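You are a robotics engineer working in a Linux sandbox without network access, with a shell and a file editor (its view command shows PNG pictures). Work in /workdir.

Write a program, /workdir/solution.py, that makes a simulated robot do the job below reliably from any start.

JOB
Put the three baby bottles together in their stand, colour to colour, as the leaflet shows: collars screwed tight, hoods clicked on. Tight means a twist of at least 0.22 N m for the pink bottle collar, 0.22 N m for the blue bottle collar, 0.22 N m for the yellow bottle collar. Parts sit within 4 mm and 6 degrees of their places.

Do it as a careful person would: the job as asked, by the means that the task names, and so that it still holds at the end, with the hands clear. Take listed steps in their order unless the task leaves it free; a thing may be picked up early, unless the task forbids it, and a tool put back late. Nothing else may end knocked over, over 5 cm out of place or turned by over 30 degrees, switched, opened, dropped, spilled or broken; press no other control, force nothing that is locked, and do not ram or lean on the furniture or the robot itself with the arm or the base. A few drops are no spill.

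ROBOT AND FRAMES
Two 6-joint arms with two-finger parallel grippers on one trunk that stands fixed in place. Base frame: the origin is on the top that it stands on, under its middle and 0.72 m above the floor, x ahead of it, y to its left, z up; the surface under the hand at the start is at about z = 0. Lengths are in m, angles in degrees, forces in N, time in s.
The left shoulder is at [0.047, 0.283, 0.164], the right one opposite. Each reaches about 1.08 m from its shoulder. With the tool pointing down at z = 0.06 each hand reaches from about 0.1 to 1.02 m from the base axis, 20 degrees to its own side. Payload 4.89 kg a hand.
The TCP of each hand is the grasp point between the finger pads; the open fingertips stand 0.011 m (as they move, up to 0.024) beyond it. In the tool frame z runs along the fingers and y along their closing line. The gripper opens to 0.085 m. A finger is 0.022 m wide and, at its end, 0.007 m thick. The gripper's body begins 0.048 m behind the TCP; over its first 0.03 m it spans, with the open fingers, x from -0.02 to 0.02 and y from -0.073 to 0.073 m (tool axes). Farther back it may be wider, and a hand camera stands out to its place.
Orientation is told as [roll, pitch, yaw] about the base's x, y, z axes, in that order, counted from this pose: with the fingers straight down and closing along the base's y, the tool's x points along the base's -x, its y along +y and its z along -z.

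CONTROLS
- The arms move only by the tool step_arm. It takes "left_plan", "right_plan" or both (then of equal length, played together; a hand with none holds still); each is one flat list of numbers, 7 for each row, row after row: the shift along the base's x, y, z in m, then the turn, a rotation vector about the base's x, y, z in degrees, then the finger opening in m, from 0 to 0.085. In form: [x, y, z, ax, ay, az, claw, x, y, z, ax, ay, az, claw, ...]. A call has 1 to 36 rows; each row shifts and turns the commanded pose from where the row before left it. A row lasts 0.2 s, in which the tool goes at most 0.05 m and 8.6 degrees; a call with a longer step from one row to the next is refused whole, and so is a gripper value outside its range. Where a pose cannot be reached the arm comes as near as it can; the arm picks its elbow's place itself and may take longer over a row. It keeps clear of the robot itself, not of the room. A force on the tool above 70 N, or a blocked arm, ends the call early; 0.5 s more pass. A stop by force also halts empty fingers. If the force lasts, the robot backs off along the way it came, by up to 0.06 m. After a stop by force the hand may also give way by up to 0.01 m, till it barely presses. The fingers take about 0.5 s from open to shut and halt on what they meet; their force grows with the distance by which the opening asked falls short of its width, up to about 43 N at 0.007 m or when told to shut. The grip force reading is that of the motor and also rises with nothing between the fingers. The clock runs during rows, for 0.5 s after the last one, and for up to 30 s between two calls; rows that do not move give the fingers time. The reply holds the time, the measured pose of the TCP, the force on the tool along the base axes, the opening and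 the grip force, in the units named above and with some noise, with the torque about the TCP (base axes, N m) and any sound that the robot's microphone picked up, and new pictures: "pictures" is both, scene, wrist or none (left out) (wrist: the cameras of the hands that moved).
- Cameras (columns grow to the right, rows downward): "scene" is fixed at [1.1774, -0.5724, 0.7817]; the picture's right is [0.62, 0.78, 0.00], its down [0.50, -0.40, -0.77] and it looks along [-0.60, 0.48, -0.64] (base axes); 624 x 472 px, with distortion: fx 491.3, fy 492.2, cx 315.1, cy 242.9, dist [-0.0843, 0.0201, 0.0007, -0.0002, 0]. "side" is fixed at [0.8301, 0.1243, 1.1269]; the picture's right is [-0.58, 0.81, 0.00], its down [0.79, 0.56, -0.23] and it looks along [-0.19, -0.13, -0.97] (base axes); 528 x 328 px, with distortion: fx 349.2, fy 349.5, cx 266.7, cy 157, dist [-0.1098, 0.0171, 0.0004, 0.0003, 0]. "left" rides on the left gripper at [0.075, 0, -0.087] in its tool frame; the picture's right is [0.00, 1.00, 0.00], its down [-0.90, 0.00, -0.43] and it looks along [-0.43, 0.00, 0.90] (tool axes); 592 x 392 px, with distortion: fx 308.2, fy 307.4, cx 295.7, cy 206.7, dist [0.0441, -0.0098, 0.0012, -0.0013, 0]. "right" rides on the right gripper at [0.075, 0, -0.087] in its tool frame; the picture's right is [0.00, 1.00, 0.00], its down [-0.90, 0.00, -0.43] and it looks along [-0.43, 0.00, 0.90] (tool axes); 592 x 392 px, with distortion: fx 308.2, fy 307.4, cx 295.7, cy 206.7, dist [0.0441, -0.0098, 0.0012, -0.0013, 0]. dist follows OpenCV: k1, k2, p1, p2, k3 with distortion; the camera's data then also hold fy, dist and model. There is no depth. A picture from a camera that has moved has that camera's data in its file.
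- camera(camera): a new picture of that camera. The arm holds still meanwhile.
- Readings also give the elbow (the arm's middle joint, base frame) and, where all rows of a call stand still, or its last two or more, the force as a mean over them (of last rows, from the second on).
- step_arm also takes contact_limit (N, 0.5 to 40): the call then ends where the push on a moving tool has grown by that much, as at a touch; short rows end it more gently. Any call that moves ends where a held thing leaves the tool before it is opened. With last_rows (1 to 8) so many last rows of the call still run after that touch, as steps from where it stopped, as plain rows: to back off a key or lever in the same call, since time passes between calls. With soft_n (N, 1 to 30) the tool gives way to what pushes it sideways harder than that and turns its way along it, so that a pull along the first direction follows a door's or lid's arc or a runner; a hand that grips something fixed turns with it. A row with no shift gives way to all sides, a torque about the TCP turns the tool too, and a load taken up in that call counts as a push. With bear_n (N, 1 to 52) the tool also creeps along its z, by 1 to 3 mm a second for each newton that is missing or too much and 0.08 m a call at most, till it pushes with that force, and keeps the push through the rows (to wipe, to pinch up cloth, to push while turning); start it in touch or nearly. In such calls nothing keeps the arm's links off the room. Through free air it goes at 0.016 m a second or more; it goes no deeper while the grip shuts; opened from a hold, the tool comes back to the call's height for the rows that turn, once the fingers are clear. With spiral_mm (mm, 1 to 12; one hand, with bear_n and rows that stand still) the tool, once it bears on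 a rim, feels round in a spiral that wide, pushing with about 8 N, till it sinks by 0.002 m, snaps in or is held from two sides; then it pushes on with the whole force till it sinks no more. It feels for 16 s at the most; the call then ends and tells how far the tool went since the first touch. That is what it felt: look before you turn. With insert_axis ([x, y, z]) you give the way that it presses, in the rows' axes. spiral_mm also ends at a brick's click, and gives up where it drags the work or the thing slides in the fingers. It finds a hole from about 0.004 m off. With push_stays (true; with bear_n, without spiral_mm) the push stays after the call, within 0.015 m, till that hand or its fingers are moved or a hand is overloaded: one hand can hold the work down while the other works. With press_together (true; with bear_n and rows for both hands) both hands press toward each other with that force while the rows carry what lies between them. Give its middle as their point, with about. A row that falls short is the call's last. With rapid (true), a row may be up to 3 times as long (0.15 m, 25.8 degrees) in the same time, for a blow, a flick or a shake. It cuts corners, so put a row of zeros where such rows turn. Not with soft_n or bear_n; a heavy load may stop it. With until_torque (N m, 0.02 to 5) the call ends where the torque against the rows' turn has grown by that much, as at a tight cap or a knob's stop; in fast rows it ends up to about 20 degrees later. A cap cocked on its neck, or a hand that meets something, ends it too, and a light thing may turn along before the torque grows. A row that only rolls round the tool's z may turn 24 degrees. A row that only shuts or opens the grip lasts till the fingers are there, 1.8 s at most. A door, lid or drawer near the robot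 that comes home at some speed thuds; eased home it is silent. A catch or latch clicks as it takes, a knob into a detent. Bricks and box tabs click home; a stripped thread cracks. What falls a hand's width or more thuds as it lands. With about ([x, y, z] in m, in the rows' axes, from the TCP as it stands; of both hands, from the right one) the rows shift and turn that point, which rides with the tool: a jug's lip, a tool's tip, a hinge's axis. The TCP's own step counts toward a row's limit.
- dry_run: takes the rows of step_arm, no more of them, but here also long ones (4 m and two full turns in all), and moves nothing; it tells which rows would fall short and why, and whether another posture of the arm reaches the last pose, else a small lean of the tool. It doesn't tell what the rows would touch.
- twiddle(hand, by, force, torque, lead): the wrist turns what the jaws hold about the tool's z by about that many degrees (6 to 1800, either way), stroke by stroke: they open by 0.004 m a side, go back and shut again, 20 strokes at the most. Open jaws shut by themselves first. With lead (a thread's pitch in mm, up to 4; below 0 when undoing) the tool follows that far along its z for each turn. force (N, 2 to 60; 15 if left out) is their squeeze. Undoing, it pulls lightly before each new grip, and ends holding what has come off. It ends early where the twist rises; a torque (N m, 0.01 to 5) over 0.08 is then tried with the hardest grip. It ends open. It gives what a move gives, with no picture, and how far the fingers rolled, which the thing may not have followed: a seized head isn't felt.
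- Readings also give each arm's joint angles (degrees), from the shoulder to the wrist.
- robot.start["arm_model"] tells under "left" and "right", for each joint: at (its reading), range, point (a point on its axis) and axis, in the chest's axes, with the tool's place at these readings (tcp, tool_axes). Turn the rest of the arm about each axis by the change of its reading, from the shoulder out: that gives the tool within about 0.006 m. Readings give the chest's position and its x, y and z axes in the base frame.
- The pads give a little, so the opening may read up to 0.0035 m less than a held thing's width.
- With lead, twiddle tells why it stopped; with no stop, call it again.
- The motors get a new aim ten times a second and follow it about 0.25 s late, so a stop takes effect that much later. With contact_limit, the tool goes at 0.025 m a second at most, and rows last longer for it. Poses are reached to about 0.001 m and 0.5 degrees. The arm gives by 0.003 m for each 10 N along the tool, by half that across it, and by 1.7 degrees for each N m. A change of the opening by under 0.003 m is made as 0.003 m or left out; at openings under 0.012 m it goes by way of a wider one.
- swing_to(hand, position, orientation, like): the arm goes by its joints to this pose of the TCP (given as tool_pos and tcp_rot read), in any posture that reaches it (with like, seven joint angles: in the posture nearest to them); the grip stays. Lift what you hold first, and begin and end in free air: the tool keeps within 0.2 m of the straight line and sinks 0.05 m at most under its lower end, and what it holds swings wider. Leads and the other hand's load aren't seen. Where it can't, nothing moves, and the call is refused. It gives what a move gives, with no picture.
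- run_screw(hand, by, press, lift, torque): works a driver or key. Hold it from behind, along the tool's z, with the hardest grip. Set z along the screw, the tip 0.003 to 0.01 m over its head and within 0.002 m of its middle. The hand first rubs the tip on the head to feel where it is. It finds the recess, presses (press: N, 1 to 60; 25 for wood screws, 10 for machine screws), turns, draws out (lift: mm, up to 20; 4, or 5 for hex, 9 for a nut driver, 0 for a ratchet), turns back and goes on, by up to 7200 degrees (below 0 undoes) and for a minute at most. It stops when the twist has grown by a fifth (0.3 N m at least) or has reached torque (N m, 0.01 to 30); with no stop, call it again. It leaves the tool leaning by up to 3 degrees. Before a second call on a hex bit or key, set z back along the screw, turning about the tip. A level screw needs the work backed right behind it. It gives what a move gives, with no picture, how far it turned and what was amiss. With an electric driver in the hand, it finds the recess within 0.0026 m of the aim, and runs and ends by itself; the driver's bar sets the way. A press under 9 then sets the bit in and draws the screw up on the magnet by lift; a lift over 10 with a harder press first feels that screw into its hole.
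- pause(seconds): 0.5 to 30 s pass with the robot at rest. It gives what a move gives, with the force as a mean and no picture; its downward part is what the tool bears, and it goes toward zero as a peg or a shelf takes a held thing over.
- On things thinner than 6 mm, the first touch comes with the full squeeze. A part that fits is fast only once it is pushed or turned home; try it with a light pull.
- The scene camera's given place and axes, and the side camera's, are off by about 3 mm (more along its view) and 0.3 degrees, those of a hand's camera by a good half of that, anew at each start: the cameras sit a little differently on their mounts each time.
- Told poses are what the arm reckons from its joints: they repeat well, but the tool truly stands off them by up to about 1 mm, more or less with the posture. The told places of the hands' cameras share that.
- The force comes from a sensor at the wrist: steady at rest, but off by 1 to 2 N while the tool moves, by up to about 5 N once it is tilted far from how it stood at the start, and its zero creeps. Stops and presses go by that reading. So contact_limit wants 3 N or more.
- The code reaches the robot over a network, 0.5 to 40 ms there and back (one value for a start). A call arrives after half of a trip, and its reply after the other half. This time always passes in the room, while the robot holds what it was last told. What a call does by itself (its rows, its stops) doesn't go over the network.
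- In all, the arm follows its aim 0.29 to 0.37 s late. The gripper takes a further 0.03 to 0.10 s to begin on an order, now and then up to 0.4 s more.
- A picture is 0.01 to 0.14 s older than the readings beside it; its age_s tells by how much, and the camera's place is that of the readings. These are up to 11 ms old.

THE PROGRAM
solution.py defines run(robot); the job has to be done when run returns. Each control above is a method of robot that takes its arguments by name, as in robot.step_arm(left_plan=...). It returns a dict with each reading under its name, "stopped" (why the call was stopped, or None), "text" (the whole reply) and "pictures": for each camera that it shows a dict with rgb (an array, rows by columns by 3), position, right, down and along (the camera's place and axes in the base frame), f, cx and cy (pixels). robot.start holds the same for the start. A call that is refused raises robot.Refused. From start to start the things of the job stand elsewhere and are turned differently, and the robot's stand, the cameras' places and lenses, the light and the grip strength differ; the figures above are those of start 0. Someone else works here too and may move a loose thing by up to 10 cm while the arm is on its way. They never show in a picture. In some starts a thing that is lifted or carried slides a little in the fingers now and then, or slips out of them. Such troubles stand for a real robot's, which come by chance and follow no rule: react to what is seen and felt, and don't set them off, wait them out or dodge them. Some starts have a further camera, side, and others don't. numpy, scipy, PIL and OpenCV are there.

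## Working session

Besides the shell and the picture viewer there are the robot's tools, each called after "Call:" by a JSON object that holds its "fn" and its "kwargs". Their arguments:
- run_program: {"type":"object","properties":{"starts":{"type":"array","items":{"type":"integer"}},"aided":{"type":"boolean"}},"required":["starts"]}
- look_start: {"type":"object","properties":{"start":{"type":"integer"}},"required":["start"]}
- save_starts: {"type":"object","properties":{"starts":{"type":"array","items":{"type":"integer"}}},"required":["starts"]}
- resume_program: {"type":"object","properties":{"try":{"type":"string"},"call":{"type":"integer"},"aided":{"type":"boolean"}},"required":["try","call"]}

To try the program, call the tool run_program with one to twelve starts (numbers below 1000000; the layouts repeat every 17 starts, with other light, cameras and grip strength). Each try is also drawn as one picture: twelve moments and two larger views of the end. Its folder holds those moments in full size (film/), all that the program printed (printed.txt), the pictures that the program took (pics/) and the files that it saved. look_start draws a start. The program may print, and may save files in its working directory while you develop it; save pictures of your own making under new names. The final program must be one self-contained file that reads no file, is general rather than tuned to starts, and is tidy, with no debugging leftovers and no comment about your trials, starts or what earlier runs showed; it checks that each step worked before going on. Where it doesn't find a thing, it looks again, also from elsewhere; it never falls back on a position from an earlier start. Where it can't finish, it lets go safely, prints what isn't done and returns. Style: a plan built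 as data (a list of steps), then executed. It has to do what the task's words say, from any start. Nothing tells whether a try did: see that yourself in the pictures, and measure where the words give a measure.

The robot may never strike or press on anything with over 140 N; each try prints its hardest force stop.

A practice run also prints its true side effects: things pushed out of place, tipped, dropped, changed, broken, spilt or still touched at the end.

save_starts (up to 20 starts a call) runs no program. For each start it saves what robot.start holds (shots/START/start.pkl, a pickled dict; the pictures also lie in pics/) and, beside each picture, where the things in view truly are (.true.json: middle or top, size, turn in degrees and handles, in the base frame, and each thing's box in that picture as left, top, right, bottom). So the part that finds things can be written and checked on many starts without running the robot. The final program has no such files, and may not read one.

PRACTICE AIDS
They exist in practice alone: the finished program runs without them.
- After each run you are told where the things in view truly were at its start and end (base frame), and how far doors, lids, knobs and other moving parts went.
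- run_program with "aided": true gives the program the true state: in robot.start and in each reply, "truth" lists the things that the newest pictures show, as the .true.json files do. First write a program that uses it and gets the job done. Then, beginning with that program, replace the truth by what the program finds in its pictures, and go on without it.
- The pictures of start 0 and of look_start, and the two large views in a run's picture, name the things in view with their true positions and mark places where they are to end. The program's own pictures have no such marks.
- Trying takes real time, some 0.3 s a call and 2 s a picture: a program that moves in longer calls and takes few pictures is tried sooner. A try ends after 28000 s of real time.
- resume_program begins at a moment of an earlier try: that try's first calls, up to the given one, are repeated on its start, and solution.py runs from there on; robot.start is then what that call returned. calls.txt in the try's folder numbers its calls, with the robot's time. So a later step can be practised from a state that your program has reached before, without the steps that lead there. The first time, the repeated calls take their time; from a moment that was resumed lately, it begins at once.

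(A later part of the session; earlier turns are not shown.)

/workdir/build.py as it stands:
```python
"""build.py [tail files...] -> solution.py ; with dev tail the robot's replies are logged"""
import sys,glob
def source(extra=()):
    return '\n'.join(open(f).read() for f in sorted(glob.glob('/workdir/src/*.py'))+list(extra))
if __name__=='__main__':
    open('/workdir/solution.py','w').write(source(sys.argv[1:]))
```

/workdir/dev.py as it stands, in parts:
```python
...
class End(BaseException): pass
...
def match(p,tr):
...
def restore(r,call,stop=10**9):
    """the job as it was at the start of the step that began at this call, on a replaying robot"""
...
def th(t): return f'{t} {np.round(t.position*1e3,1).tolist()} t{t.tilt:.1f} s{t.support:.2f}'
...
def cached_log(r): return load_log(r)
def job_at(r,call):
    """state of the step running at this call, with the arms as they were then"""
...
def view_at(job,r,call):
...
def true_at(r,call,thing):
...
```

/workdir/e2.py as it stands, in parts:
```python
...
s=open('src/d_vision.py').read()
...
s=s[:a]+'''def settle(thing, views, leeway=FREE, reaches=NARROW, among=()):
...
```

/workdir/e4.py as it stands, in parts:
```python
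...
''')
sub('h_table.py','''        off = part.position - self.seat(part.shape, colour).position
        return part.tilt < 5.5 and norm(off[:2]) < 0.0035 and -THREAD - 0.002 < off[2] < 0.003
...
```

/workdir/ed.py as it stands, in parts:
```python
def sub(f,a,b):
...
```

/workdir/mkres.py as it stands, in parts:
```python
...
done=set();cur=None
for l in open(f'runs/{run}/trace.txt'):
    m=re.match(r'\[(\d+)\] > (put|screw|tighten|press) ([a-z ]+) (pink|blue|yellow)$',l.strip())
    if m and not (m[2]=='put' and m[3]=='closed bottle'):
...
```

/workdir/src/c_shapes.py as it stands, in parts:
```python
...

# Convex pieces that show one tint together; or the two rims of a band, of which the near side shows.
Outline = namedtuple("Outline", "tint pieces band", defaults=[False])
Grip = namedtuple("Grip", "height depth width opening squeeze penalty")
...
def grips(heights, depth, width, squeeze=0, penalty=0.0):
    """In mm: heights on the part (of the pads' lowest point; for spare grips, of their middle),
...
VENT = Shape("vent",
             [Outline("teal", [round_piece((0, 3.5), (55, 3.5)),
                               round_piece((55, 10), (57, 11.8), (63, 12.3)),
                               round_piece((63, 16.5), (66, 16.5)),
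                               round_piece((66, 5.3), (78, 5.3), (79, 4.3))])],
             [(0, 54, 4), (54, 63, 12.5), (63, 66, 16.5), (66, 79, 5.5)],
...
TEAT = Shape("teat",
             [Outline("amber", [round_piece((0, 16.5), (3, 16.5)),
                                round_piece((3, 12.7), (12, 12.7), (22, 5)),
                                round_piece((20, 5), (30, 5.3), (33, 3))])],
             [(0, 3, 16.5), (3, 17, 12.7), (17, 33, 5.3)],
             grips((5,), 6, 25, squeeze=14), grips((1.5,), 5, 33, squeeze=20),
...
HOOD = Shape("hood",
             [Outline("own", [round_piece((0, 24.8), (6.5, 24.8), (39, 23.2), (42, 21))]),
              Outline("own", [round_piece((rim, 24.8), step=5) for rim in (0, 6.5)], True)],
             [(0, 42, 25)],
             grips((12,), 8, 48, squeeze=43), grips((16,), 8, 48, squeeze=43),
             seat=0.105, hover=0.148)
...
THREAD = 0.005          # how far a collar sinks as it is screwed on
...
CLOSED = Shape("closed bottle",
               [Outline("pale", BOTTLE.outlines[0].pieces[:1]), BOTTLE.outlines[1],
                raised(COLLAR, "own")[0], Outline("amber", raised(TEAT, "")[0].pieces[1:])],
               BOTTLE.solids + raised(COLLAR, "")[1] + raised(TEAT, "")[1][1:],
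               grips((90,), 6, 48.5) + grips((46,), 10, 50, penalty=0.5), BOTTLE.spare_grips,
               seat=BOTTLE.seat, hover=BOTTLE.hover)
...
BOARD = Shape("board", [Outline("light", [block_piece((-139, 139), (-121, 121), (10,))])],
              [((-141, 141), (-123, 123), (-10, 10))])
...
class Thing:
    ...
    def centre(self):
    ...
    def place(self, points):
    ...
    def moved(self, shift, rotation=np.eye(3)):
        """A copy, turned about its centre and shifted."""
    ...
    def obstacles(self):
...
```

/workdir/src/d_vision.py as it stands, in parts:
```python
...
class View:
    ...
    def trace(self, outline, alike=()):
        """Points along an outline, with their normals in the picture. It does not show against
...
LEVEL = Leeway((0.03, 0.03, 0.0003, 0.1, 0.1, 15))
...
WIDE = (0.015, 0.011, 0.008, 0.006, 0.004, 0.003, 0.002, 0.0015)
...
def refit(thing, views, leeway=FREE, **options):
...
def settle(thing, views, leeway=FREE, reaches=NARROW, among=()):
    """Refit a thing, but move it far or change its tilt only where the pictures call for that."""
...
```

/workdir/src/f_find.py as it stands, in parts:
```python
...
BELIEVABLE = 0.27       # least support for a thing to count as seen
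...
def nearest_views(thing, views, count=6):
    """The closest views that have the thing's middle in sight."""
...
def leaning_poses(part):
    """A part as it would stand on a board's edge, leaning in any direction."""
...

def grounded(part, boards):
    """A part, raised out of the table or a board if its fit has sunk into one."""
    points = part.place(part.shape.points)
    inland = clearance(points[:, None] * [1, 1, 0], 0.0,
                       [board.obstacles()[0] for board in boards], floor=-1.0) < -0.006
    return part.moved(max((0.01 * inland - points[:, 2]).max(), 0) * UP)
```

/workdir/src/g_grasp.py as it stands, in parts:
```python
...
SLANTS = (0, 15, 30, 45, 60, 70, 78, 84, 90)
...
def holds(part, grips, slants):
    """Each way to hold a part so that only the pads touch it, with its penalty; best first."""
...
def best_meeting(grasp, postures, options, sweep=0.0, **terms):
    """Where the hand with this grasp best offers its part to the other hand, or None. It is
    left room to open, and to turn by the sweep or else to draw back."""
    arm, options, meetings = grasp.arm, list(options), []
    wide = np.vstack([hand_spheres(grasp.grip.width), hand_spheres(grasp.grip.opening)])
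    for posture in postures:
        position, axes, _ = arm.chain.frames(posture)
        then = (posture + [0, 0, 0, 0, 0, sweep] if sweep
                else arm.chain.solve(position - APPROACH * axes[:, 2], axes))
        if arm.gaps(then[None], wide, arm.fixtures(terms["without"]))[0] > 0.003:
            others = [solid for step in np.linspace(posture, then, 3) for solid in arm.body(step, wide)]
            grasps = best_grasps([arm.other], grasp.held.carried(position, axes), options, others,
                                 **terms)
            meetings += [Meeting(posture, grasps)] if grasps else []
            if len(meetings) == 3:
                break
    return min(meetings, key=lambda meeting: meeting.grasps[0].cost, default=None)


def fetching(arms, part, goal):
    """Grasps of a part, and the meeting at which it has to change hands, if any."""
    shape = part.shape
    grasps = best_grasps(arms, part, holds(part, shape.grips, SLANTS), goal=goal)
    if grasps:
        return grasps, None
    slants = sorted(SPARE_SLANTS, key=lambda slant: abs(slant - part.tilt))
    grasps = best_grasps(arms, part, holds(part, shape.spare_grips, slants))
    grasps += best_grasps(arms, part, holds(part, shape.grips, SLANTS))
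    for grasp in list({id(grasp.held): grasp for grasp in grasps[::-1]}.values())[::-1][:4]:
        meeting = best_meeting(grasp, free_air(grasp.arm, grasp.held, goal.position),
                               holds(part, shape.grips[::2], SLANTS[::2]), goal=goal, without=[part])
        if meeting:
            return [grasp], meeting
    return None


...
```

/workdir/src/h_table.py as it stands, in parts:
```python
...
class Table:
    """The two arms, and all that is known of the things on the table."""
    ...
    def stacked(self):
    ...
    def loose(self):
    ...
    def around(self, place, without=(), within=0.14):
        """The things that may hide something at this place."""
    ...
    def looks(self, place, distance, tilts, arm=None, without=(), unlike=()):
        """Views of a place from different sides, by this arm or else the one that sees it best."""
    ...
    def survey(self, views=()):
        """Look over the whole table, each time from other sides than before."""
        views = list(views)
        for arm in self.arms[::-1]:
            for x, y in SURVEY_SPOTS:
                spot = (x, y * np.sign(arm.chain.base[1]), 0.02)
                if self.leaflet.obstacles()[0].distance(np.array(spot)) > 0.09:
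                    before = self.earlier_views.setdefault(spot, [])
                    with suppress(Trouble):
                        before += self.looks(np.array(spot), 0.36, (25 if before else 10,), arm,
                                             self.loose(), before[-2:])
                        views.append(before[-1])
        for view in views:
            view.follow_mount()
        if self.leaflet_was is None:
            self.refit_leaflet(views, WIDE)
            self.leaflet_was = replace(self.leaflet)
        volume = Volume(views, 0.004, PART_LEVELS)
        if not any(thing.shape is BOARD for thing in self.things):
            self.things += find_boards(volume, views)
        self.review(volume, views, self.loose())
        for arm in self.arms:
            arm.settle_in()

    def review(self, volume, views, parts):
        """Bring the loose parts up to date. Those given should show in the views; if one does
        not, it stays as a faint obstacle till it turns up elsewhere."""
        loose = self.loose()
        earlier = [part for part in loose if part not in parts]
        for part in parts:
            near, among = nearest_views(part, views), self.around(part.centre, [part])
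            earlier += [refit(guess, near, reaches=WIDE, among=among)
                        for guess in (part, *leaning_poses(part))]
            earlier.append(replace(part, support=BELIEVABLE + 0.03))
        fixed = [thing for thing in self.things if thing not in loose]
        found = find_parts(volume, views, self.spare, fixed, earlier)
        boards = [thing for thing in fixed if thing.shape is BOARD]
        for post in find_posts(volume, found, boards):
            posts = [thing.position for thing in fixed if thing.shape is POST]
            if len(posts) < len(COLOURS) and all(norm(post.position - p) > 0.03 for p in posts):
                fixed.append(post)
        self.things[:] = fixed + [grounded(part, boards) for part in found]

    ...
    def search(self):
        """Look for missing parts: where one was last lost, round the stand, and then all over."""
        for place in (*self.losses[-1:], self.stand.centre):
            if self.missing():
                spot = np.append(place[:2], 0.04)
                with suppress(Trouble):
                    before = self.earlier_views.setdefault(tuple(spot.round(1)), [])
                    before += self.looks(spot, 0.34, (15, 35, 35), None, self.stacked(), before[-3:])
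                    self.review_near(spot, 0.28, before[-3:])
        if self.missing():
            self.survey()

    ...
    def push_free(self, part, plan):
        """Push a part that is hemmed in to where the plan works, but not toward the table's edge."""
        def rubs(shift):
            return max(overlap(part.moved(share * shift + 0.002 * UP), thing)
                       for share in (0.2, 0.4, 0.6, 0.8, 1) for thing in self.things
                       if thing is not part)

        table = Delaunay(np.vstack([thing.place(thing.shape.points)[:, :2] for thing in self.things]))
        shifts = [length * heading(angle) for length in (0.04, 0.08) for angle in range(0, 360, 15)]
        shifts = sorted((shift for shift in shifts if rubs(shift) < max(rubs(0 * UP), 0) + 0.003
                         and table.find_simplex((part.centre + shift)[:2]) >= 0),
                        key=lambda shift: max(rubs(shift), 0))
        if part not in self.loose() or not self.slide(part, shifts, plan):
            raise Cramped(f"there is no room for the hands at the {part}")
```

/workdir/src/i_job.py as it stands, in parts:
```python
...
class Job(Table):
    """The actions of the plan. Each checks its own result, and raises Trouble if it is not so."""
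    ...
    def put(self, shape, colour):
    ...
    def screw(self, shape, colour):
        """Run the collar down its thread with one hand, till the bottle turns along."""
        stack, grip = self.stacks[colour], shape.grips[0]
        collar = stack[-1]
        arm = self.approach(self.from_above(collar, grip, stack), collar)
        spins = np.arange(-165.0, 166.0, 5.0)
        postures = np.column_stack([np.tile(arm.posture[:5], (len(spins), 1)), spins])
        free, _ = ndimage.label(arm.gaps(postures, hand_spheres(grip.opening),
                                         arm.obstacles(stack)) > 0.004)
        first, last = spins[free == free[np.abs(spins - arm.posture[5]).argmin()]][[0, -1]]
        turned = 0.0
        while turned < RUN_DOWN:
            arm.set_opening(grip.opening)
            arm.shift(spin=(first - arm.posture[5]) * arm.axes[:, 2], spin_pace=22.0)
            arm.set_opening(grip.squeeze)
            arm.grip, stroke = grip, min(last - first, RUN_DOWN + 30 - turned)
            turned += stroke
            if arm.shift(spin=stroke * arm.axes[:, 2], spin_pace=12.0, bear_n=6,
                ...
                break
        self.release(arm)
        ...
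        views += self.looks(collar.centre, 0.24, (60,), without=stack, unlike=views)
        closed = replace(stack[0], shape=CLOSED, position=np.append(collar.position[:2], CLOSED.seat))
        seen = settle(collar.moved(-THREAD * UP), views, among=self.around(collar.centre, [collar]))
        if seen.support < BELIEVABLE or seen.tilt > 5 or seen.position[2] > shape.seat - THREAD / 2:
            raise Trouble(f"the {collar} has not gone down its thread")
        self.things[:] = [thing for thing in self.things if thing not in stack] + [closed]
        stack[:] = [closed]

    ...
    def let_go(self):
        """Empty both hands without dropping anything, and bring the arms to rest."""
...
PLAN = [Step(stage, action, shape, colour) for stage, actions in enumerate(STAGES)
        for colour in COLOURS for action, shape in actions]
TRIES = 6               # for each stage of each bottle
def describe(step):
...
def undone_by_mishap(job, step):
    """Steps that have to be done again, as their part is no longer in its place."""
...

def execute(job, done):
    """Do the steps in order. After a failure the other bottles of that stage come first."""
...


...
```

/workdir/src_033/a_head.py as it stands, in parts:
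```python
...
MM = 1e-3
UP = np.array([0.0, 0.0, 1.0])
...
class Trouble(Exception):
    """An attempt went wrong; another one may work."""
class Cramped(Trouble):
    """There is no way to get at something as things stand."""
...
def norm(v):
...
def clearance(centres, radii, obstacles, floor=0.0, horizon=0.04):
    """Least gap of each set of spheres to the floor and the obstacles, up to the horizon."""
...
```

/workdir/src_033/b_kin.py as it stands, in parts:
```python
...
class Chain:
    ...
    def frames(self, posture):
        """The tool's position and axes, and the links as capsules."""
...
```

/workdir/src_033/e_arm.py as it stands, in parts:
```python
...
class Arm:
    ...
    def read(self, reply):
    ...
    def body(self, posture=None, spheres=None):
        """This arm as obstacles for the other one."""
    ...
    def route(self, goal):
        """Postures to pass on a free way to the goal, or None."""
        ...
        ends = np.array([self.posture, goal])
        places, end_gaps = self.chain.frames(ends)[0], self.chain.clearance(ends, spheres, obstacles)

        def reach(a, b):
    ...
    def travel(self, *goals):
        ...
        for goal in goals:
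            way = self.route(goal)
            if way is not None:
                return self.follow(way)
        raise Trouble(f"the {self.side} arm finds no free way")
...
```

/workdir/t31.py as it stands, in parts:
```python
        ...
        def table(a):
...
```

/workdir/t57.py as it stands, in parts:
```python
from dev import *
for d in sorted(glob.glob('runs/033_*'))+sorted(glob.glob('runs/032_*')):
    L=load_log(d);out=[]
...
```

```bash
cd /workdir && cat > t58.py <<'E'
from dev import *
import re
for d in sorted(glob.glob('runs/033_*'))+sorted(glob.glob('runs/032_*')):
    r=os.path.basename(d);L=cached_log(r);lines=open(d+'/trace.txt').read().split('\n')
    for k,l in enumerate(lines):
        m=re.match(r'\[(\d+)\] > inspect',l);n=m and re.match(r'\s+= (.*?) (\[.*\]) t(\S+) s(\S+)',lines[k+1])
        if not n or not 2.5<float(n[3])<30 or 'vent' in n[1]: continue
        call=int(m[1]);nxt=int(re.match(r'\[(\d+)\]',lines[k+2])[1])
        cams=[i for i in range(call+1,nxt+1) if L[i][0]=='camera'][:2]
        job=job_at(r,call);views=[view_at(job,r,c) for c in cams]
        pos=np.array(eval(n[2]))*MM
        part=min((t for t in job.loose() if str(t)==n[1]),key=lambda t:norm(t.position-pos),default=None)
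        if part is None: continue
        among=job.around(part.centre,[part]);boards=[t for t in job.things if t.shape is BOARD]
        free=max((refit(g,views,reaches=WIDE,among=among) for g in (part,*leaning_poses(part))),key=merit)
        inland=-clearance((free.centre*[1,1,0])[None],0.0,[b.obstacles()[0] for b in boards],floor=-1.0)
        up=refit(replace(free,position=np.append(free.centre[:2],0.01*(inland>0)),axes=np.eye(3)),views,LEVEL,among=among)
        a,b=true_at(r,cams[-1],free),true_at(r,cams[-1],up)
        if a: print(r,call,n[1],'was',n[3],'true',a[1],'inland %.0f'%(inland*1e3),'| free t%.1f e%.1f s%.2f'%(free.tilt,norm(a[0]),free.support),'| up e%.1f s%.2f'%(norm(b[0]),up.support),'gap %.2f'%(free.support-up.support),flush=True)
E
timeout 560 python3 t58.py
```

```text
033_start102 437 yellow collar was 15.4 true 16 inland -13 | free t15.4 e1.3 s0.76 | up e6.8 s0.42 gap 0.34
033_start102 519 pink hood was 16.3 true 16 inland -7 | free t16.3 e1.6 s0.62 | up e6.9 s0.34 gap 0.28
033_start102 576 yellow hood was 11.7 true 13 inland -21 | free t11.7 e6.6 s0.54 | up e7.4 s0.38 gap 0.15
033_start104 244 teat was 5.4 true 0 inland 9 | free t5.4 e2.9 s0.63 | up e1.5 s0.64 gap -0.02
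033_start104 266 teat was 15.1 true 22 inland -16 | free t15.1 e3.1 s0.55 | up e6.7 s0.32 gap 0.23
033_start104 447 yellow collar was 16.6 true 18 inland -11 | free t16.6 e0.6 s0.66 | up e6.4 s0.41 gap 0.25
033_start104 571 yellow hood was 19.6 true 17 inland -10 | free t19.6 e1.4 s0.55 | up e7.8 s0.38 gap 0.17
033_start105 358 blue collar was 17.4 true 19 inland -7 | free t17.4 e1.1 s0.85 | up e8.0 s0.54 gap 0.31
033_start105 571 yellow hood was 12.1 true 15 inland -14 | free t12.1 e1.3 s0.62 | up e6.1 s0.45 gap 0.17
033_start105 601 yellow hood was 3.1 true 0 inland -40 | free t3.1 e0.6 s0.61 | up e0.2 s0.58 gap 0.03
033_start106 302 teat was 22.2 true 22 inland -11 | free t22.2 e1.3 s0.77 | up e5.7 s0.34 gap 0.43
033_start106 540 pink hood was 13.8 true 16 inland -16 | free t13.8 e2.3 s0.65 | up e8.2 s0.33 gap 0.32
033_start106 592 yellow hood was 11.4 true 0 inland 10 | free t11.4 e3.1 s0.57 | up e1.6 s0.57 gap 0.01
033_start107 194 teat was 20.6 true 20 inland -16 | free t20.6 e0.6 s0.69 | up e6.0 s0.43 gap 0.27
033_start107 216 teat was 20.5 true 21 inland -14 | free t20.5 e1.4 s0.65 | up e5.1 s0.43 gap 0.22
033_start107 237 pink collar was 13.5 true 14 inland -13 | free t13.5 e1.3 s0.81 | up e5.7 s0.51 gap 0.30
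033_start107 473 pink hood was 17.6 true 18 inland -13 | free t17.6 e0.4 s0.76 | up e6.7 s0.37 gap 0.38
033_start108 210 teat was 26.5 true 25 inland -11 | free t26.5 e1.6 s0.55 | up e7.0 s0.31 gap 0.24
033_start109 196 teat was 22.3 true 37 inland -6 | free t22.3 e2.8 s0.64 | up e10.6 s0.32 gap 0.32
033_start109 238 teat was 26.5 true 27 inland -7 | free t26.5 e0.8 s0.65 | up e6.3 s0.37 gap 0.27
033_start113 460 pink hood was 21.7 true 20 inland -10 | free t21.7 e1.4 s0.71 | up e8.9 s0.34 gap 0.37
033_start114 321 teat was 21.2 true 21 inland -15 | free t21.2 e1.2 s0.82 | up e8.2 s0.45 gap 0.37
033_start114 342 teat was 20.2 true 21 inland -14 | free t20.2 e1.1 s0.78 | up e4.5 s0.43 gap 0.36
033_start114 399 blue collar was 12.3 true 13 inland -17 | free t12.3 e1.4 s0.85 | up e5.8 s0.63 gap 0.22
033_start115 184 teat was 26.7 true 25 inland -12 | free t26.7 e0.7 s0.66 | up e5.7 s0.33 gap 0.33
033_start115 205 teat was 26.1 true 25 inland -12 | free t26.1 e1.2 s0.84 | up e9.4 s0.44 gap 0.40
033_start115 423 pink hood was 9.1 true 0 inland 10 | free t9.1 e1.3 s0.62 | up e1.6 s0.64 gap -0.02
033_start115 482 yellow hood was 7.9 true 0 inland 9 | free t7.9 e4.7 s0.54 | up e1.0 s0.56 gap -0.02
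033_start115 495 yellow hood was 3.0 true 0 inland 10 | free t2.6 e2.7 s0.53 | up e1.1 s0.56 gap -0.03
033_start115 505 yellow hood was 9.3 true 0 inland 10 | free t9.3 e3.8 s0.53 | up e1.0 s0.57 gap -0.05
033_start117 207 teat was 22.8 true 22 inland -10 | free t22.8 e2.1 s0.66 | up e7.3 s0.35 gap 0.31
033_start117 294 blue collar was 14.0 true 15 inland -11 | free t14.0 e1.1 s0.86 | up e5.7 s0.56 gap 0.29
033_start117 441 pink hood was 21.6 true 21 inland -11 | free t21.6 e1.2 s0.71 | up e8.2 s0.31 gap 0.40
033_start117 501 yellow hood was 9.9 true 0 inland 10 | free t9.9 e2.1 s0.52 | up e0.9 s0.53 gap -0.01
033_start118 419 yellow collar was 17.9 true 18 inland -9 | free t17.9 e2.1 s0.81 | up e7.5 s0.30 gap 0.51
032_start1 248 teat was 20.8 true 21 inland -12 | free t20.8 e0.7 s0.73 | up e8.5 s0.35 gap 0.38
032_start1 340 blue collar was 15.8 true 17 inland -7 | free t15.8 e1.4 s0.91 | up e6.6 s0.53 gap 0.39
032_start1 486 pink hood was 22.4 true 22 inland -9 | free t22.4 e2.5 s0.68 | up e8.7 s0.35 gap 0.33
032_start13 184 teat was 13.6 true 25 inland -11 | free t25.9 e1.1 s0.77 | up e7.5 s0.30 gap 0.46
032_start13 247 teat was 24.8 true 25 inland -10 | free t24.6 e1.1 s0.72 | up e6.6 s0.33 gap 0.39
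032_start13 494 pink hood was 4.7 true 0 inland 10 | free t4.9 e1.8 s0.75 | up e1.3 s0.68 gap 0.06
032_start22 185 teat was 20.3 true 20 inland -16 | free t20.3 e0.5 s0.75 | up e4.4 s0.51 gap 0.24
032_start22 206 teat was 18.7 true 21 inland -13 | free t18.5 e1.9 s0.66 | up e4.9 s0.51 gap 0.14
032_start22 227 pink collar was 13.5 true 14 inland -14 | free t13.5 e1.1 s0.83 | up e5.7 s0.55 gap 0.28
032_start22 441 pink hood was 18.6 true 18 inland -14 | free t18.6 e1.1 s0.68 | up e6.3 s0.21 gap 0.47
032_start22 498 yellow hood was 3.0 true 0 inland 10 | free t3.0 e0.9 s0.66 | up e1.4 s0.64 gap 0.03
032_start25 229 teat was 28.1 true 27 inland -7 | free t28.0 e1.2 s0.79 | up e9.7 s0.44 gap 0.36
032_start25 250 teat was 23.5 true 23 inland -14 | free t23.6 e1.4 s0.80 | up e6.9 s0.44 gap 0.37
032_start25 501 pink hood was 5.8 true 0 inland 10 | free t5.8 e2.7 s0.52 | up e2.8 s0.53 gap -0.00
032_start25 560 yellow hood was 13.8 true 14 inland -16 | free t13.8 e0.6 s0.63 | up e5.8 s0.49 gap 0.14
032_start26 257 teat was 24.1 true 21 inland -15 | free t24.2 e0.5 s0.53 | up e6.9 s0.48 gap 0.04
032_start26 415 yellow collar was 13.6 true 15 inland -5 | free t13.7 e1.1 s0.68 | up e6.4 s0.45 gap 0.23
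032_start27 166 teat was 3.0 true 0 inland 10 | free t2.3 e2.0 s0.83 | up e1.5 s0.82 gap 0.01
032_start27 208 teat was 29.4 true 30 inland -10 | free t29.4 e1.6 s0.75 | up e5.9 s0.34 gap 0.41
032_start27 462 pink hood was 17.0 true 17 inland -15 | free t17.1 e0.9 s0.70 | up e6.1 s0.43 gap 0.27
032_start27 520 yellow hood was 13.0 true 12 inland -25 | free t13.1 e1.0 s0.63 | up e5.4 s0.42 gap 0.20
032_start28 534 pink hood was 21.4 true 20 inland -10 | free t21.4 e1.2 s0.71 | up e9.2 s0.35 gap 0.36
032_start31 187 teat was 27.7 true 28 inland -11 | free t27.7 e1.1 s0.82 | up e6.5 s0.35 gap 0.47
032_start31 223 teat was 29.1 true 29 inland -9 | free t29.0 e0.7 s0.79 | up e5.5 s0.40 gap 0.39
032_start31 530 pink hood was 20.5 true 20 inland -12 | free t20.6 e2.4 s0.74 | up e7.5 s0.40 gap 0.34
032_start32 210 teat was 22.5 true 22 inland -10 | free t22.5 e1.4 s0.61 | up e6.9 s0.31 gap 0.30
032_start32 298 blue collar was 13.7 true 15 inland -10 | free t13.7 e1.3 s0.87 | up e6.1 s0.50 gap 0.36
032_start32 443 pink hood was 21.5 true 21 inland -10 | free t21.4 e1.0 s0.72 | up e8.8 s0.33 gap 0.39
032_start32 502 yellow hood was 11.6 true 0 inland 10 | free t11.0 e2.3 s0.51 | up e2.6 s0.51 gap 0.00
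032_start33 417 yellow collar was 17.7 true 18 inland -8 | free t17.6 e2.6 s0.81 | up e7.2 s0.31 gap 0.50
032_start34 407 yellow collar was 15.7 true 16 inland -14 | free t15.6 e0.9 s0.83 | up e6.5 s0.48 gap 0.34
032_start34 476 pink hood was 18.1 true 16 inland -7 | free t17.1 e1.1 s0.69 | up e6.2 s0.38 gap 0.31
032_start34 533 yellow hood was 11.9 true 13 inland -20 | free t11.9 e1.5 s0.70 | up e5.1 s0.54 gap 0.16
032_start36 210 teat was 20.7 true 22 inland -14 | free t21.1 e0.8 s0.73 | up e4.5 s0.37 gap 0.37
032_start36 383 yellow collar was 16.8 true 18 inland -12 | free t16.8 e1.7 s0.85 | up e6.4 s0.47 gap 0.38
032_start36 505 yellow hood was 17.4 true 17 inland -11 | free t17.4 e0.6 s0.63 | up e8.8 s0.37 gap 0.26
```

```bash
cd /workdir && python3 - <<'E'
from ed import sub
sub('f_find.py','''def grounded(part, boards):
    """A part, raised out of the table or a board if its fit has sunk into one."""
    points = part.place(part.shape.points)
    inland = clearance(points[:, None] * [1, 1, 0], 0.0,
                       [board.obstacles()[0] for board in boards], floor=-1.0) < -0.006
    return part.moved(max((0.01 * inland - points[:, 2]).max(), 0) * UP)
''','''def grounded(part, boards, views):
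    """A part as it can truly rest: with its middle over a board it does not lean, unless the
    views insist; and it is never sunk into a board or the table."""
    def over_board(points):
        return clearance(points[..., None, :] * [1, 1, 0], 0.0,
                         [board.obstacles()[0] for board in boards], floor=-1.0) < -0.006

    if part.tilt < 30 and part.shape is not VENT and over_board(part.centre):
        upright = replace(part, position=np.append(part.centre[:2], 0.01), axes=np.eye(3))
        upright = refit(upright, nearest_views(part, views), LEVEL)
        if upright.support > part.support - 0.08:
            return replace(upright, support=part.support)
    points = part.place(part.shape.points)
    return part.moved(max((0.01 * over_board(points) - points[:, 2]).max(), 0) * UP)
''')
sub('h_table.py','grounded(part, boards) for','grounded(part, boards, views) for')
E
cat > t59.py <<'E'
from dev import *
_i=Table.inspect
def inspect(self,part,arm=None):
    part,views=_i(self,part,arm);a=true_at(R,self.robot.i,part)
    print(R,self.robot.i,th(part),'true tilt',a[1],'err',a[0].round(1));raise End('done')
Table.inspect=inspect
for R,call,shape,col in (('033_start115',423,HOOD,'pink'),('033_start115',482,HOOD,'yellow'),('033_start106',592,HOOD,'yellow'),('033_start117',501,HOOD,'yellow'),('033_start104',244,TEAT,'pink'),('033_start104',571,HOOD,'yellow')):
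    j=restore(R,call)
    try: j.put(shape,col)
    except (End,Trouble) as e:
        if str(e)!='done': print(R,call,'ended',e)
E
python3 t59.py; awk 'length>100{print FILENAME": "FNR": "length}' src/*.py
```

```text
033_start115 428 pink hood [621.2, 108.9, 10.1] t0.0 s0.62 true tilt 0 err [ 1.2 -1.1  0.1]
033_start115 486 yellow hood [687.5, 342.2, 9.9] t0.0 s0.54 true tilt 0 err [-0.5 -0.8 -0.1]
033_start106 597 yellow hood [493.5, 286.6, 9.9] t0.0 s0.57 true tilt 0 err [-1.5  0.6 -0.1]
033_start117 506 yellow hood [418.4, 344.3, 9.9] t0.0 s0.52 true tilt 0 err [-0.6 -0.7 -0.1]
033_start104 248 teat [617.9, -200.8, 9.9] t0.0 s0.63 true tilt 0 err [-1.1 -0.8 -0.6]
033_start104 575 yellow hood [434.2, 387.1, 8.3] t19.6 s0.55 true tilt 17 err [0.7 1.2 1.1]
src/c_shapes.py: 4: 101
src/e_arm.py: 162: 101
src/g_grasp.py: 129: 104
src/g_grasp.py: 149: 101
src/h_table.py: 182: 101
src/h_table.py: 316: 101
src/h_table.py: 322: 102
src/i_job.py: 228: 102
```

```bash
cd /workdir && python3 - <<'E'
from ed import sub
sub('c_shapes.py','''# Convex pieces that show one tint together; or the two rims of a band, of which the near side shows.
''','''# Convex pieces that show one tint together; or the two rims of a band, whose near side shows.
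''')
sub('e_arm.py','''        places, end_gaps = self.chain.frames(ends)[0], self.chain.clearance(ends, spheres, obstacles)
''','''        places = self.chain.frames(ends)[0]
        end_gaps = self.chain.clearance(ends, spheres, obstacles)
''')
sub('e_arm.py','''            way = self.route(goal)
            if way is not None:
''','''            way = self.route(goal) if np.isfinite(goal).all() else None
            if way is not None:
''')
sub('g_grasp.py','''            others = [solid for step in np.linspace(posture, then, 3) for solid in arm.body(step, wide)]
''','''            others = [solid for step in np.linspace(posture, then, 3)
                      for solid in arm.body(step, wide)]
''')
sub('g_grasp.py','''                               holds(part, shape.grips[::2], SLANTS[::2]), goal=goal, without=[part])
''','''                               holds(part, shape.grips[::2], SLANTS[::2]),
                               goal=goal, without=[part])
''')
sub('h_table.py','''                with suppress(Trouble):
                    before = self.earlier_views.setdefault(tuple(spot.round(1)), [])
                    before += self.looks(spot, 0.34, (15, 35, 35), None, self.stacked(), before[-3:])
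''','''                before = self.earlier_views.setdefault(tuple(spot.round(1)), [])
                with suppress(Trouble):
                    before += self.looks(spot, 0.34, (15, 35, 35), without=self.stacked(),
                                         unlike=before[-3:])
''')
sub('h_table.py','''        """Push a part that is hemmed in to where the plan works, but not toward the table's edge."""
''','''        """Push a hemmed-in part to where the plan works, but not toward the table's edge."""
''')
sub('h_table.py','''        table = Delaunay(np.vstack([thing.place(thing.shape.points)[:, :2] for thing in self.things]))
''','''        table = Delaunay(np.vstack([thing.place(thing.shape.points)[:, :2]
                                    for thing in self.things]))
''')
sub('i_job.py','''        closed = replace(stack[0], shape=CLOSED, position=np.append(collar.position[:2], CLOSED.seat))
        seen = settle(collar.moved(-THREAD * UP), views, among=self.around(collar.centre, [collar]))
        if seen.support < BELIEVABLE or seen.tilt > 5 or seen.position[2] > shape.seat - THREAD / 2:
            raise Trouble(f"the {collar} has not gone down its thread")
''','''        seen = settle(collar.moved(-THREAD * UP), views, among=self.around(collar.centre, [collar]))
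        if seen.support < BELIEVABLE or seen.tilt > 5 or seen.position[2] > shape.seat - THREAD / 2:
            raise Trouble(f"the {collar} has not gone down its thread")
        closed = Thing(CLOSED, colour, np.append(collar.position[:2], CLOSED.seat), np.eye(3))
''')
sub('i_job.py','''        first, last = spins[free == free[np.abs(spins - arm.posture[5]).argmin()]][[0, -1]]
        turned = 0.0
''','''        spins = spins[(free > 0) & (free == free[np.abs(spins - arm.posture[5]).argmin()])]
        if len(spins) < 6:
            raise Cramped(f"there is no room to turn the {collar}")
        first, last, turned = spins[0], spins[-1], 0.0
''')
s=open('src/i_job.py').read()
s=s[:s.index('def execute(job, done):')]+'''def attempt(what, action, *arguments):
    """Tells whether an action worked, and prints why if it did not."""
    try:
        action(*arguments)
    except Exception as trouble:
        print(f"{what}: {trouble}")
        return False
    return True


def execute(job, done):
    """Do the steps in order. After a failure the other bottles of that stage come first."""
    def do(step):
        if any(arm.grip for arm in job.arms):
            job.let_go()
        step.action(job, step.shape, step.colour)

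    failures = Counter()
    while True:
        given_up = {colour for (_, colour), count in failures.items() if count >= TRIES}
        steps = [step for step in PLAN if step not in done and step.colour not in given_up]
        if not steps:
            return
        step = min(steps, key=lambda step: (step.stage, failures[step.stage, step.colour]))
        if attempt(describe(step), do, step):
            done.add(step)
        else:
            failures[step.stage, step.colour] += 1
            attempt("recover", job.recover, step.shape, step.colour)
            done -= {step for step in done if undone_by_mishap(job, step)}


def run(robot):
    job, done = Job(robot), set()
    if attempt("look round", job.get_bearings):
        execute(job, done)
        attempt("let go", job.let_go)
    missing = [describe(step) for step in PLAN if step not in done]
    print("not done: " + ", ".join(missing) if missing else "all three bottles are assembled")
'''
open('src/i_job.py','w').write(s)
E
awk 'length>100{print FILENAME": "FNR": "length}' src/*.py; cat src/b_kin.py; cat build.py; python3 -m pyflakes --version 2>/dev/null
```

```text
# ---------------------------------------------------------------------------- the robot's shape

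FULL_OPEN = 0.085
CAMERA_AT = np.array([0.075, 0.0, -0.087])
BERTHS = (0.03, 0.03, 0.03, 0.02, 0.02, 0.0, 0.0)   # the robot keeps so far from its own links
MAST = (Cylinder(np.array([-0.01, 0.0, 0.0]), UP, 0.06, 0.15),
        Capsule(np.array([-0.01, 0.0, 0.1]), np.array([-0.01, 0.0, 1.0]), 0.04))


def fingertip(width):
    """How far the fingertips stand beyond the TCP at this opening."""
    return 0.0105 + np.sqrt(0.0571 ** 2 - (width / 2 - 0.0049) ** 2) - 0.043


def finger_shapes(width, side):
    """Points on one finger, and spheres along its linkage, as rows of x, y, z, radius."""
    inner, tip = width / 2, fingertip(width)
    pad = [(x, y, tip - back, 0) for back in (0, 0.009, 0.018, 0.028, 0.0375)
           for x in (-0.011, 0, 0.011) for y in (inner, inner + 0.0075)]
    pad += [(x, inner + 0.0135, tip - back, 0) for back in (0.005, 0.016, 0.027, 0.0375)
            for x in (-0.009, 0, 0.009)]
    elbow = (0.056 + 0.07 * width, -0.058 - 0.25 * width)
    chain = np.array([(inner + 0.009, tip - 0.046), (inner + 0.024, tip - 0.046), elbow,
                      (0.035, -0.08)])
    path = np.vstack([np.linspace(a, b, n, endpoint=False)
                      for a, b, n in zip(chain, chain[1:], (1, 5, 2))])
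    links = [(x, y, z, 0.009) for y, z in path for x in (-0.007, 0.007)]
    links += [(x, y, z, 0.007) for y, z in np.linspace(chain[0], (0.015, -0.06), 4)[1:]
              for x in (-0.012, 0.012)]
    return np.array(pad) * [1, side, 1, 1], np.array(links) * [1, side, 1, 1]


def hand_spheres(width):
    """The whole hand in the tool frame, as rows of x, y, z, radius."""
    palm = [(x, y, -0.055, 0.008) for x in (-0.01, 0.01) for y in (-0.014, 0, 0.014)]
    palm += [(0, y, z, 0.017) for y in (-0.024, 0, 0.024) for z in (-0.07, -0.09)]
    collar = [(*(0.027 * heading(a)[:2]), -0.109, 0.014) for a in range(0, 360, 45)]
    camera = [(0.079, 0, -0.096, 0.025), (0.05, 0, -0.113, 0.012),
              (-0.04, 0, -0.088, 0.021), (-0.04, 0, -0.105, 0.021)]
    fingers = [shape for side in (-1, 1) for shape in finger_shapes(width, side)]
    return np.vstack(fingers + [palm, collar, camera])


class Chain:
    """Kinematics of one arm, elbow up. A posture is: heading, lean of the upper arm, bend of
    the elbow, dip of the wrist, swing of the tool and its spin. Postures may be stacked."""

    LOW = np.array([-150.0, -55.0, 12.0, -95.0, 16.0, -171.0])
    HIGH = np.array([150.0, 100.0, 158.0, 130.0, 164.0, 171.0])
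    SPHERES_PER_LINK = (8, 22, 4, 14, 5, 5, 6)
    KNUCKLE = 0.072     # radius of the forearm's thick end

    def __init__(self, model, chest):
        point = np.array(model["point"]) + chest
        across = np.array(model["axis"][1])
        offset = (point - point[0]) @ across
        flat = point - offset[:, None] * across
        tool_z = np.array(model["axis"][6])
        tcp = np.array(model["tcp"]) + chest
        self.base = point[0]
        self.shoulder_offset, self.wrist_offset = offset[1], offset[5]
        self.upper, self.fore = norm(flat[3] - flat[1]), norm(flat[4] - flat[3])
        self.wrist = abs((tcp - point[5]) @ np.array(model["axis"][5]))
        self.hand = abs((tcp - point[5]) @ tool_z)

    def solve(self, position, axes):
        """Postures for tool poses; rows of NaN where a pose is out of reach."""
        tool_x, tool_z = axes[..., 0], axes[..., 2]
        centre = position - self.hand * tool_z - self.base
        with np.errstate(invalid="ignore"):
            head = np.degrees(np.arctan2(centre[..., 1], centre[..., 0])
                              - np.arcsin(self.wrist_offset / norm(centre[..., :2])))
            ahead, across = heading(head), heading(head + 90)
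            link = unit(np.cross(tool_z, across))
            out = dot(centre - self.wrist * link, ahead)
            high = (centre - self.wrist * link)[..., 2]
            bend = np.arccos((out ** 2 + high ** 2 - self.upper ** 2 - self.fore ** 2)
                             / (2 * self.upper * self.fore))
        lean = np.arctan2(out, high) - np.arctan2(self.fore * np.sin(bend),
                                                  self.upper + self.fore * np.cos(bend))
        dip = np.arctan2(-link[..., 2], dot(link, ahead))
        spin = np.arctan2(-dot(tool_x, np.cross(tool_z, link)), -dot(tool_x, link))
        return np.stack([head, np.degrees(lean), np.degrees(bend), np.degrees(dip),
                         angle_between(tool_z, across), np.degrees(spin)], axis=-1)

    def slack(self, posture):
        """Degrees left to the nearest joint limit; negative beyond it or out of reach."""
        pitch = posture[..., 1] + posture[..., 2] - posture[..., 3]
        slack = np.minimum(np.minimum(posture - self.LOW, self.HIGH - posture).min(axis=-1),
                           np.minimum(pitch + 55, 260 - pitch))
        return np.nan_to_num(slack, nan=-1.0)

    def frames(self, posture):
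        """The tool's position and axes, and the links as capsules."""
        head, lean, bend, dip, swing, spin = np.moveaxis(np.radians(posture)[..., None], -2, 0)
        ahead, across = heading(posture[..., 0]), heading(posture[..., 0] + 90)
        elbow = self.base + self.upper * (np.sin(lean) * ahead + np.cos(lean) * UP)
        first = elbow + self.fore * (np.sin(lean + bend) * ahead + np.cos(lean + bend) * UP)
        link = np.cos(dip) * ahead - np.sin(dip) * UP
        second = first + self.wrist_offset * across
        third = second + self.wrist * link
        z = np.cos(swing) * across + np.sin(swing) * np.cross(across, link)
        x = -np.cos(spin) * link - np.sin(spin) * np.cross(z, link)
        side = self.shoulder_offset * across
        links = (Capsule(self.base + 0 * side, self.base + 1.15 * side, 0.06),
                 Capsule(self.base + side, elbow + side, 0.05),
                 Capsule(elbow + 1.15 * side, elbow, 0.064),
                 Capsule(elbow, first, 0.046),
                 Capsule(first - 0.15 * side, second, 0.048),
                 Capsule(second - 0.02 * link, third, 0.048),
                 Capsule(third - 0.02 * z, third + (self.hand - 0.128) * z, 0.044))
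        return third + self.hand * z, np.stack([x, np.cross(z, x), z], axis=-1), links

    def pedestal(self):
        return Cylinder(self.base * [1, 1, 0], UP, 0.078, 0.23)

    def link_spheres(self, links, which):
        links, counts = links[which], self.SPHERES_PER_LINK[which]
        centres = [np.linspace(link.start, link.end, count, axis=-2)
                   for link, count in zip(links, counts)]
        return np.concatenate(centres, axis=-2), np.repeat([link.radius for link in links], counts)

    def upper_clearance(self, links, obstacles):
        """The upper arm's place is known so well that its gap counts several times over."""
        return 4 * (clearance(*self.link_spheres(links, slice(2)), obstacles) - 0.002)

    def clearance(self, posture, spheres, obstacles, floor=0.0):
        """Least gap of the arm, with these spheres on its tool, to the room and to itself."""
        position, axes, links = self.frames(posture)
        hand = position[:, None] + spheres[:, :3] @ np.swapaxes(axes, 1, 2)
        raised = np.maximum(floor, 0.012)       # the links also keep off the boards
        gap = np.min([clearance(hand, spheres[:, 3], [*obstacles, self.pedestal()], floor),
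                      clearance(*self.link_spheres(links, slice(2, None)), obstacles, raised),
                      clearance(links[3].end[:, None], self.KNUCKLE, obstacles, 0.012),
                      self.upper_clearance(links, obstacles)], axis=0)
        bulky = spheres[:, 3] > 0.0085
        for link, berth in zip(links[:2] + links[3:5], (*BERTHS[:2], 0, 0)):
            own = Capsule(link.start[:, None], link.end[:, None], link.radius + berth)
            gap = np.minimum(gap, (own.distance(hand[:, bulky]) - spheres[bulky, 3]).min(axis=1))
        return gap


"""build.py [tail files...] -> solution.py ; with dev tail the robot's replies are logged"""
import sys,glob
def source(extra=()):
    return '\n'.join(open(f).read() for f in sorted(glob.glob('/workdir/src/*.py'))+list(extra))
if __name__=='__main__':
    open('/workdir/solution.py','w').write(source(sys.argv[1:]))
```

```bash
cd /workdir && rm -rf src_035 && cp -r src src_035 && python3 build.py && python3 -c "import solution" && wc -l solution.py && grep -n "truth\|pickle\|open(" solution.py
```

```text
2215 solution.py
```

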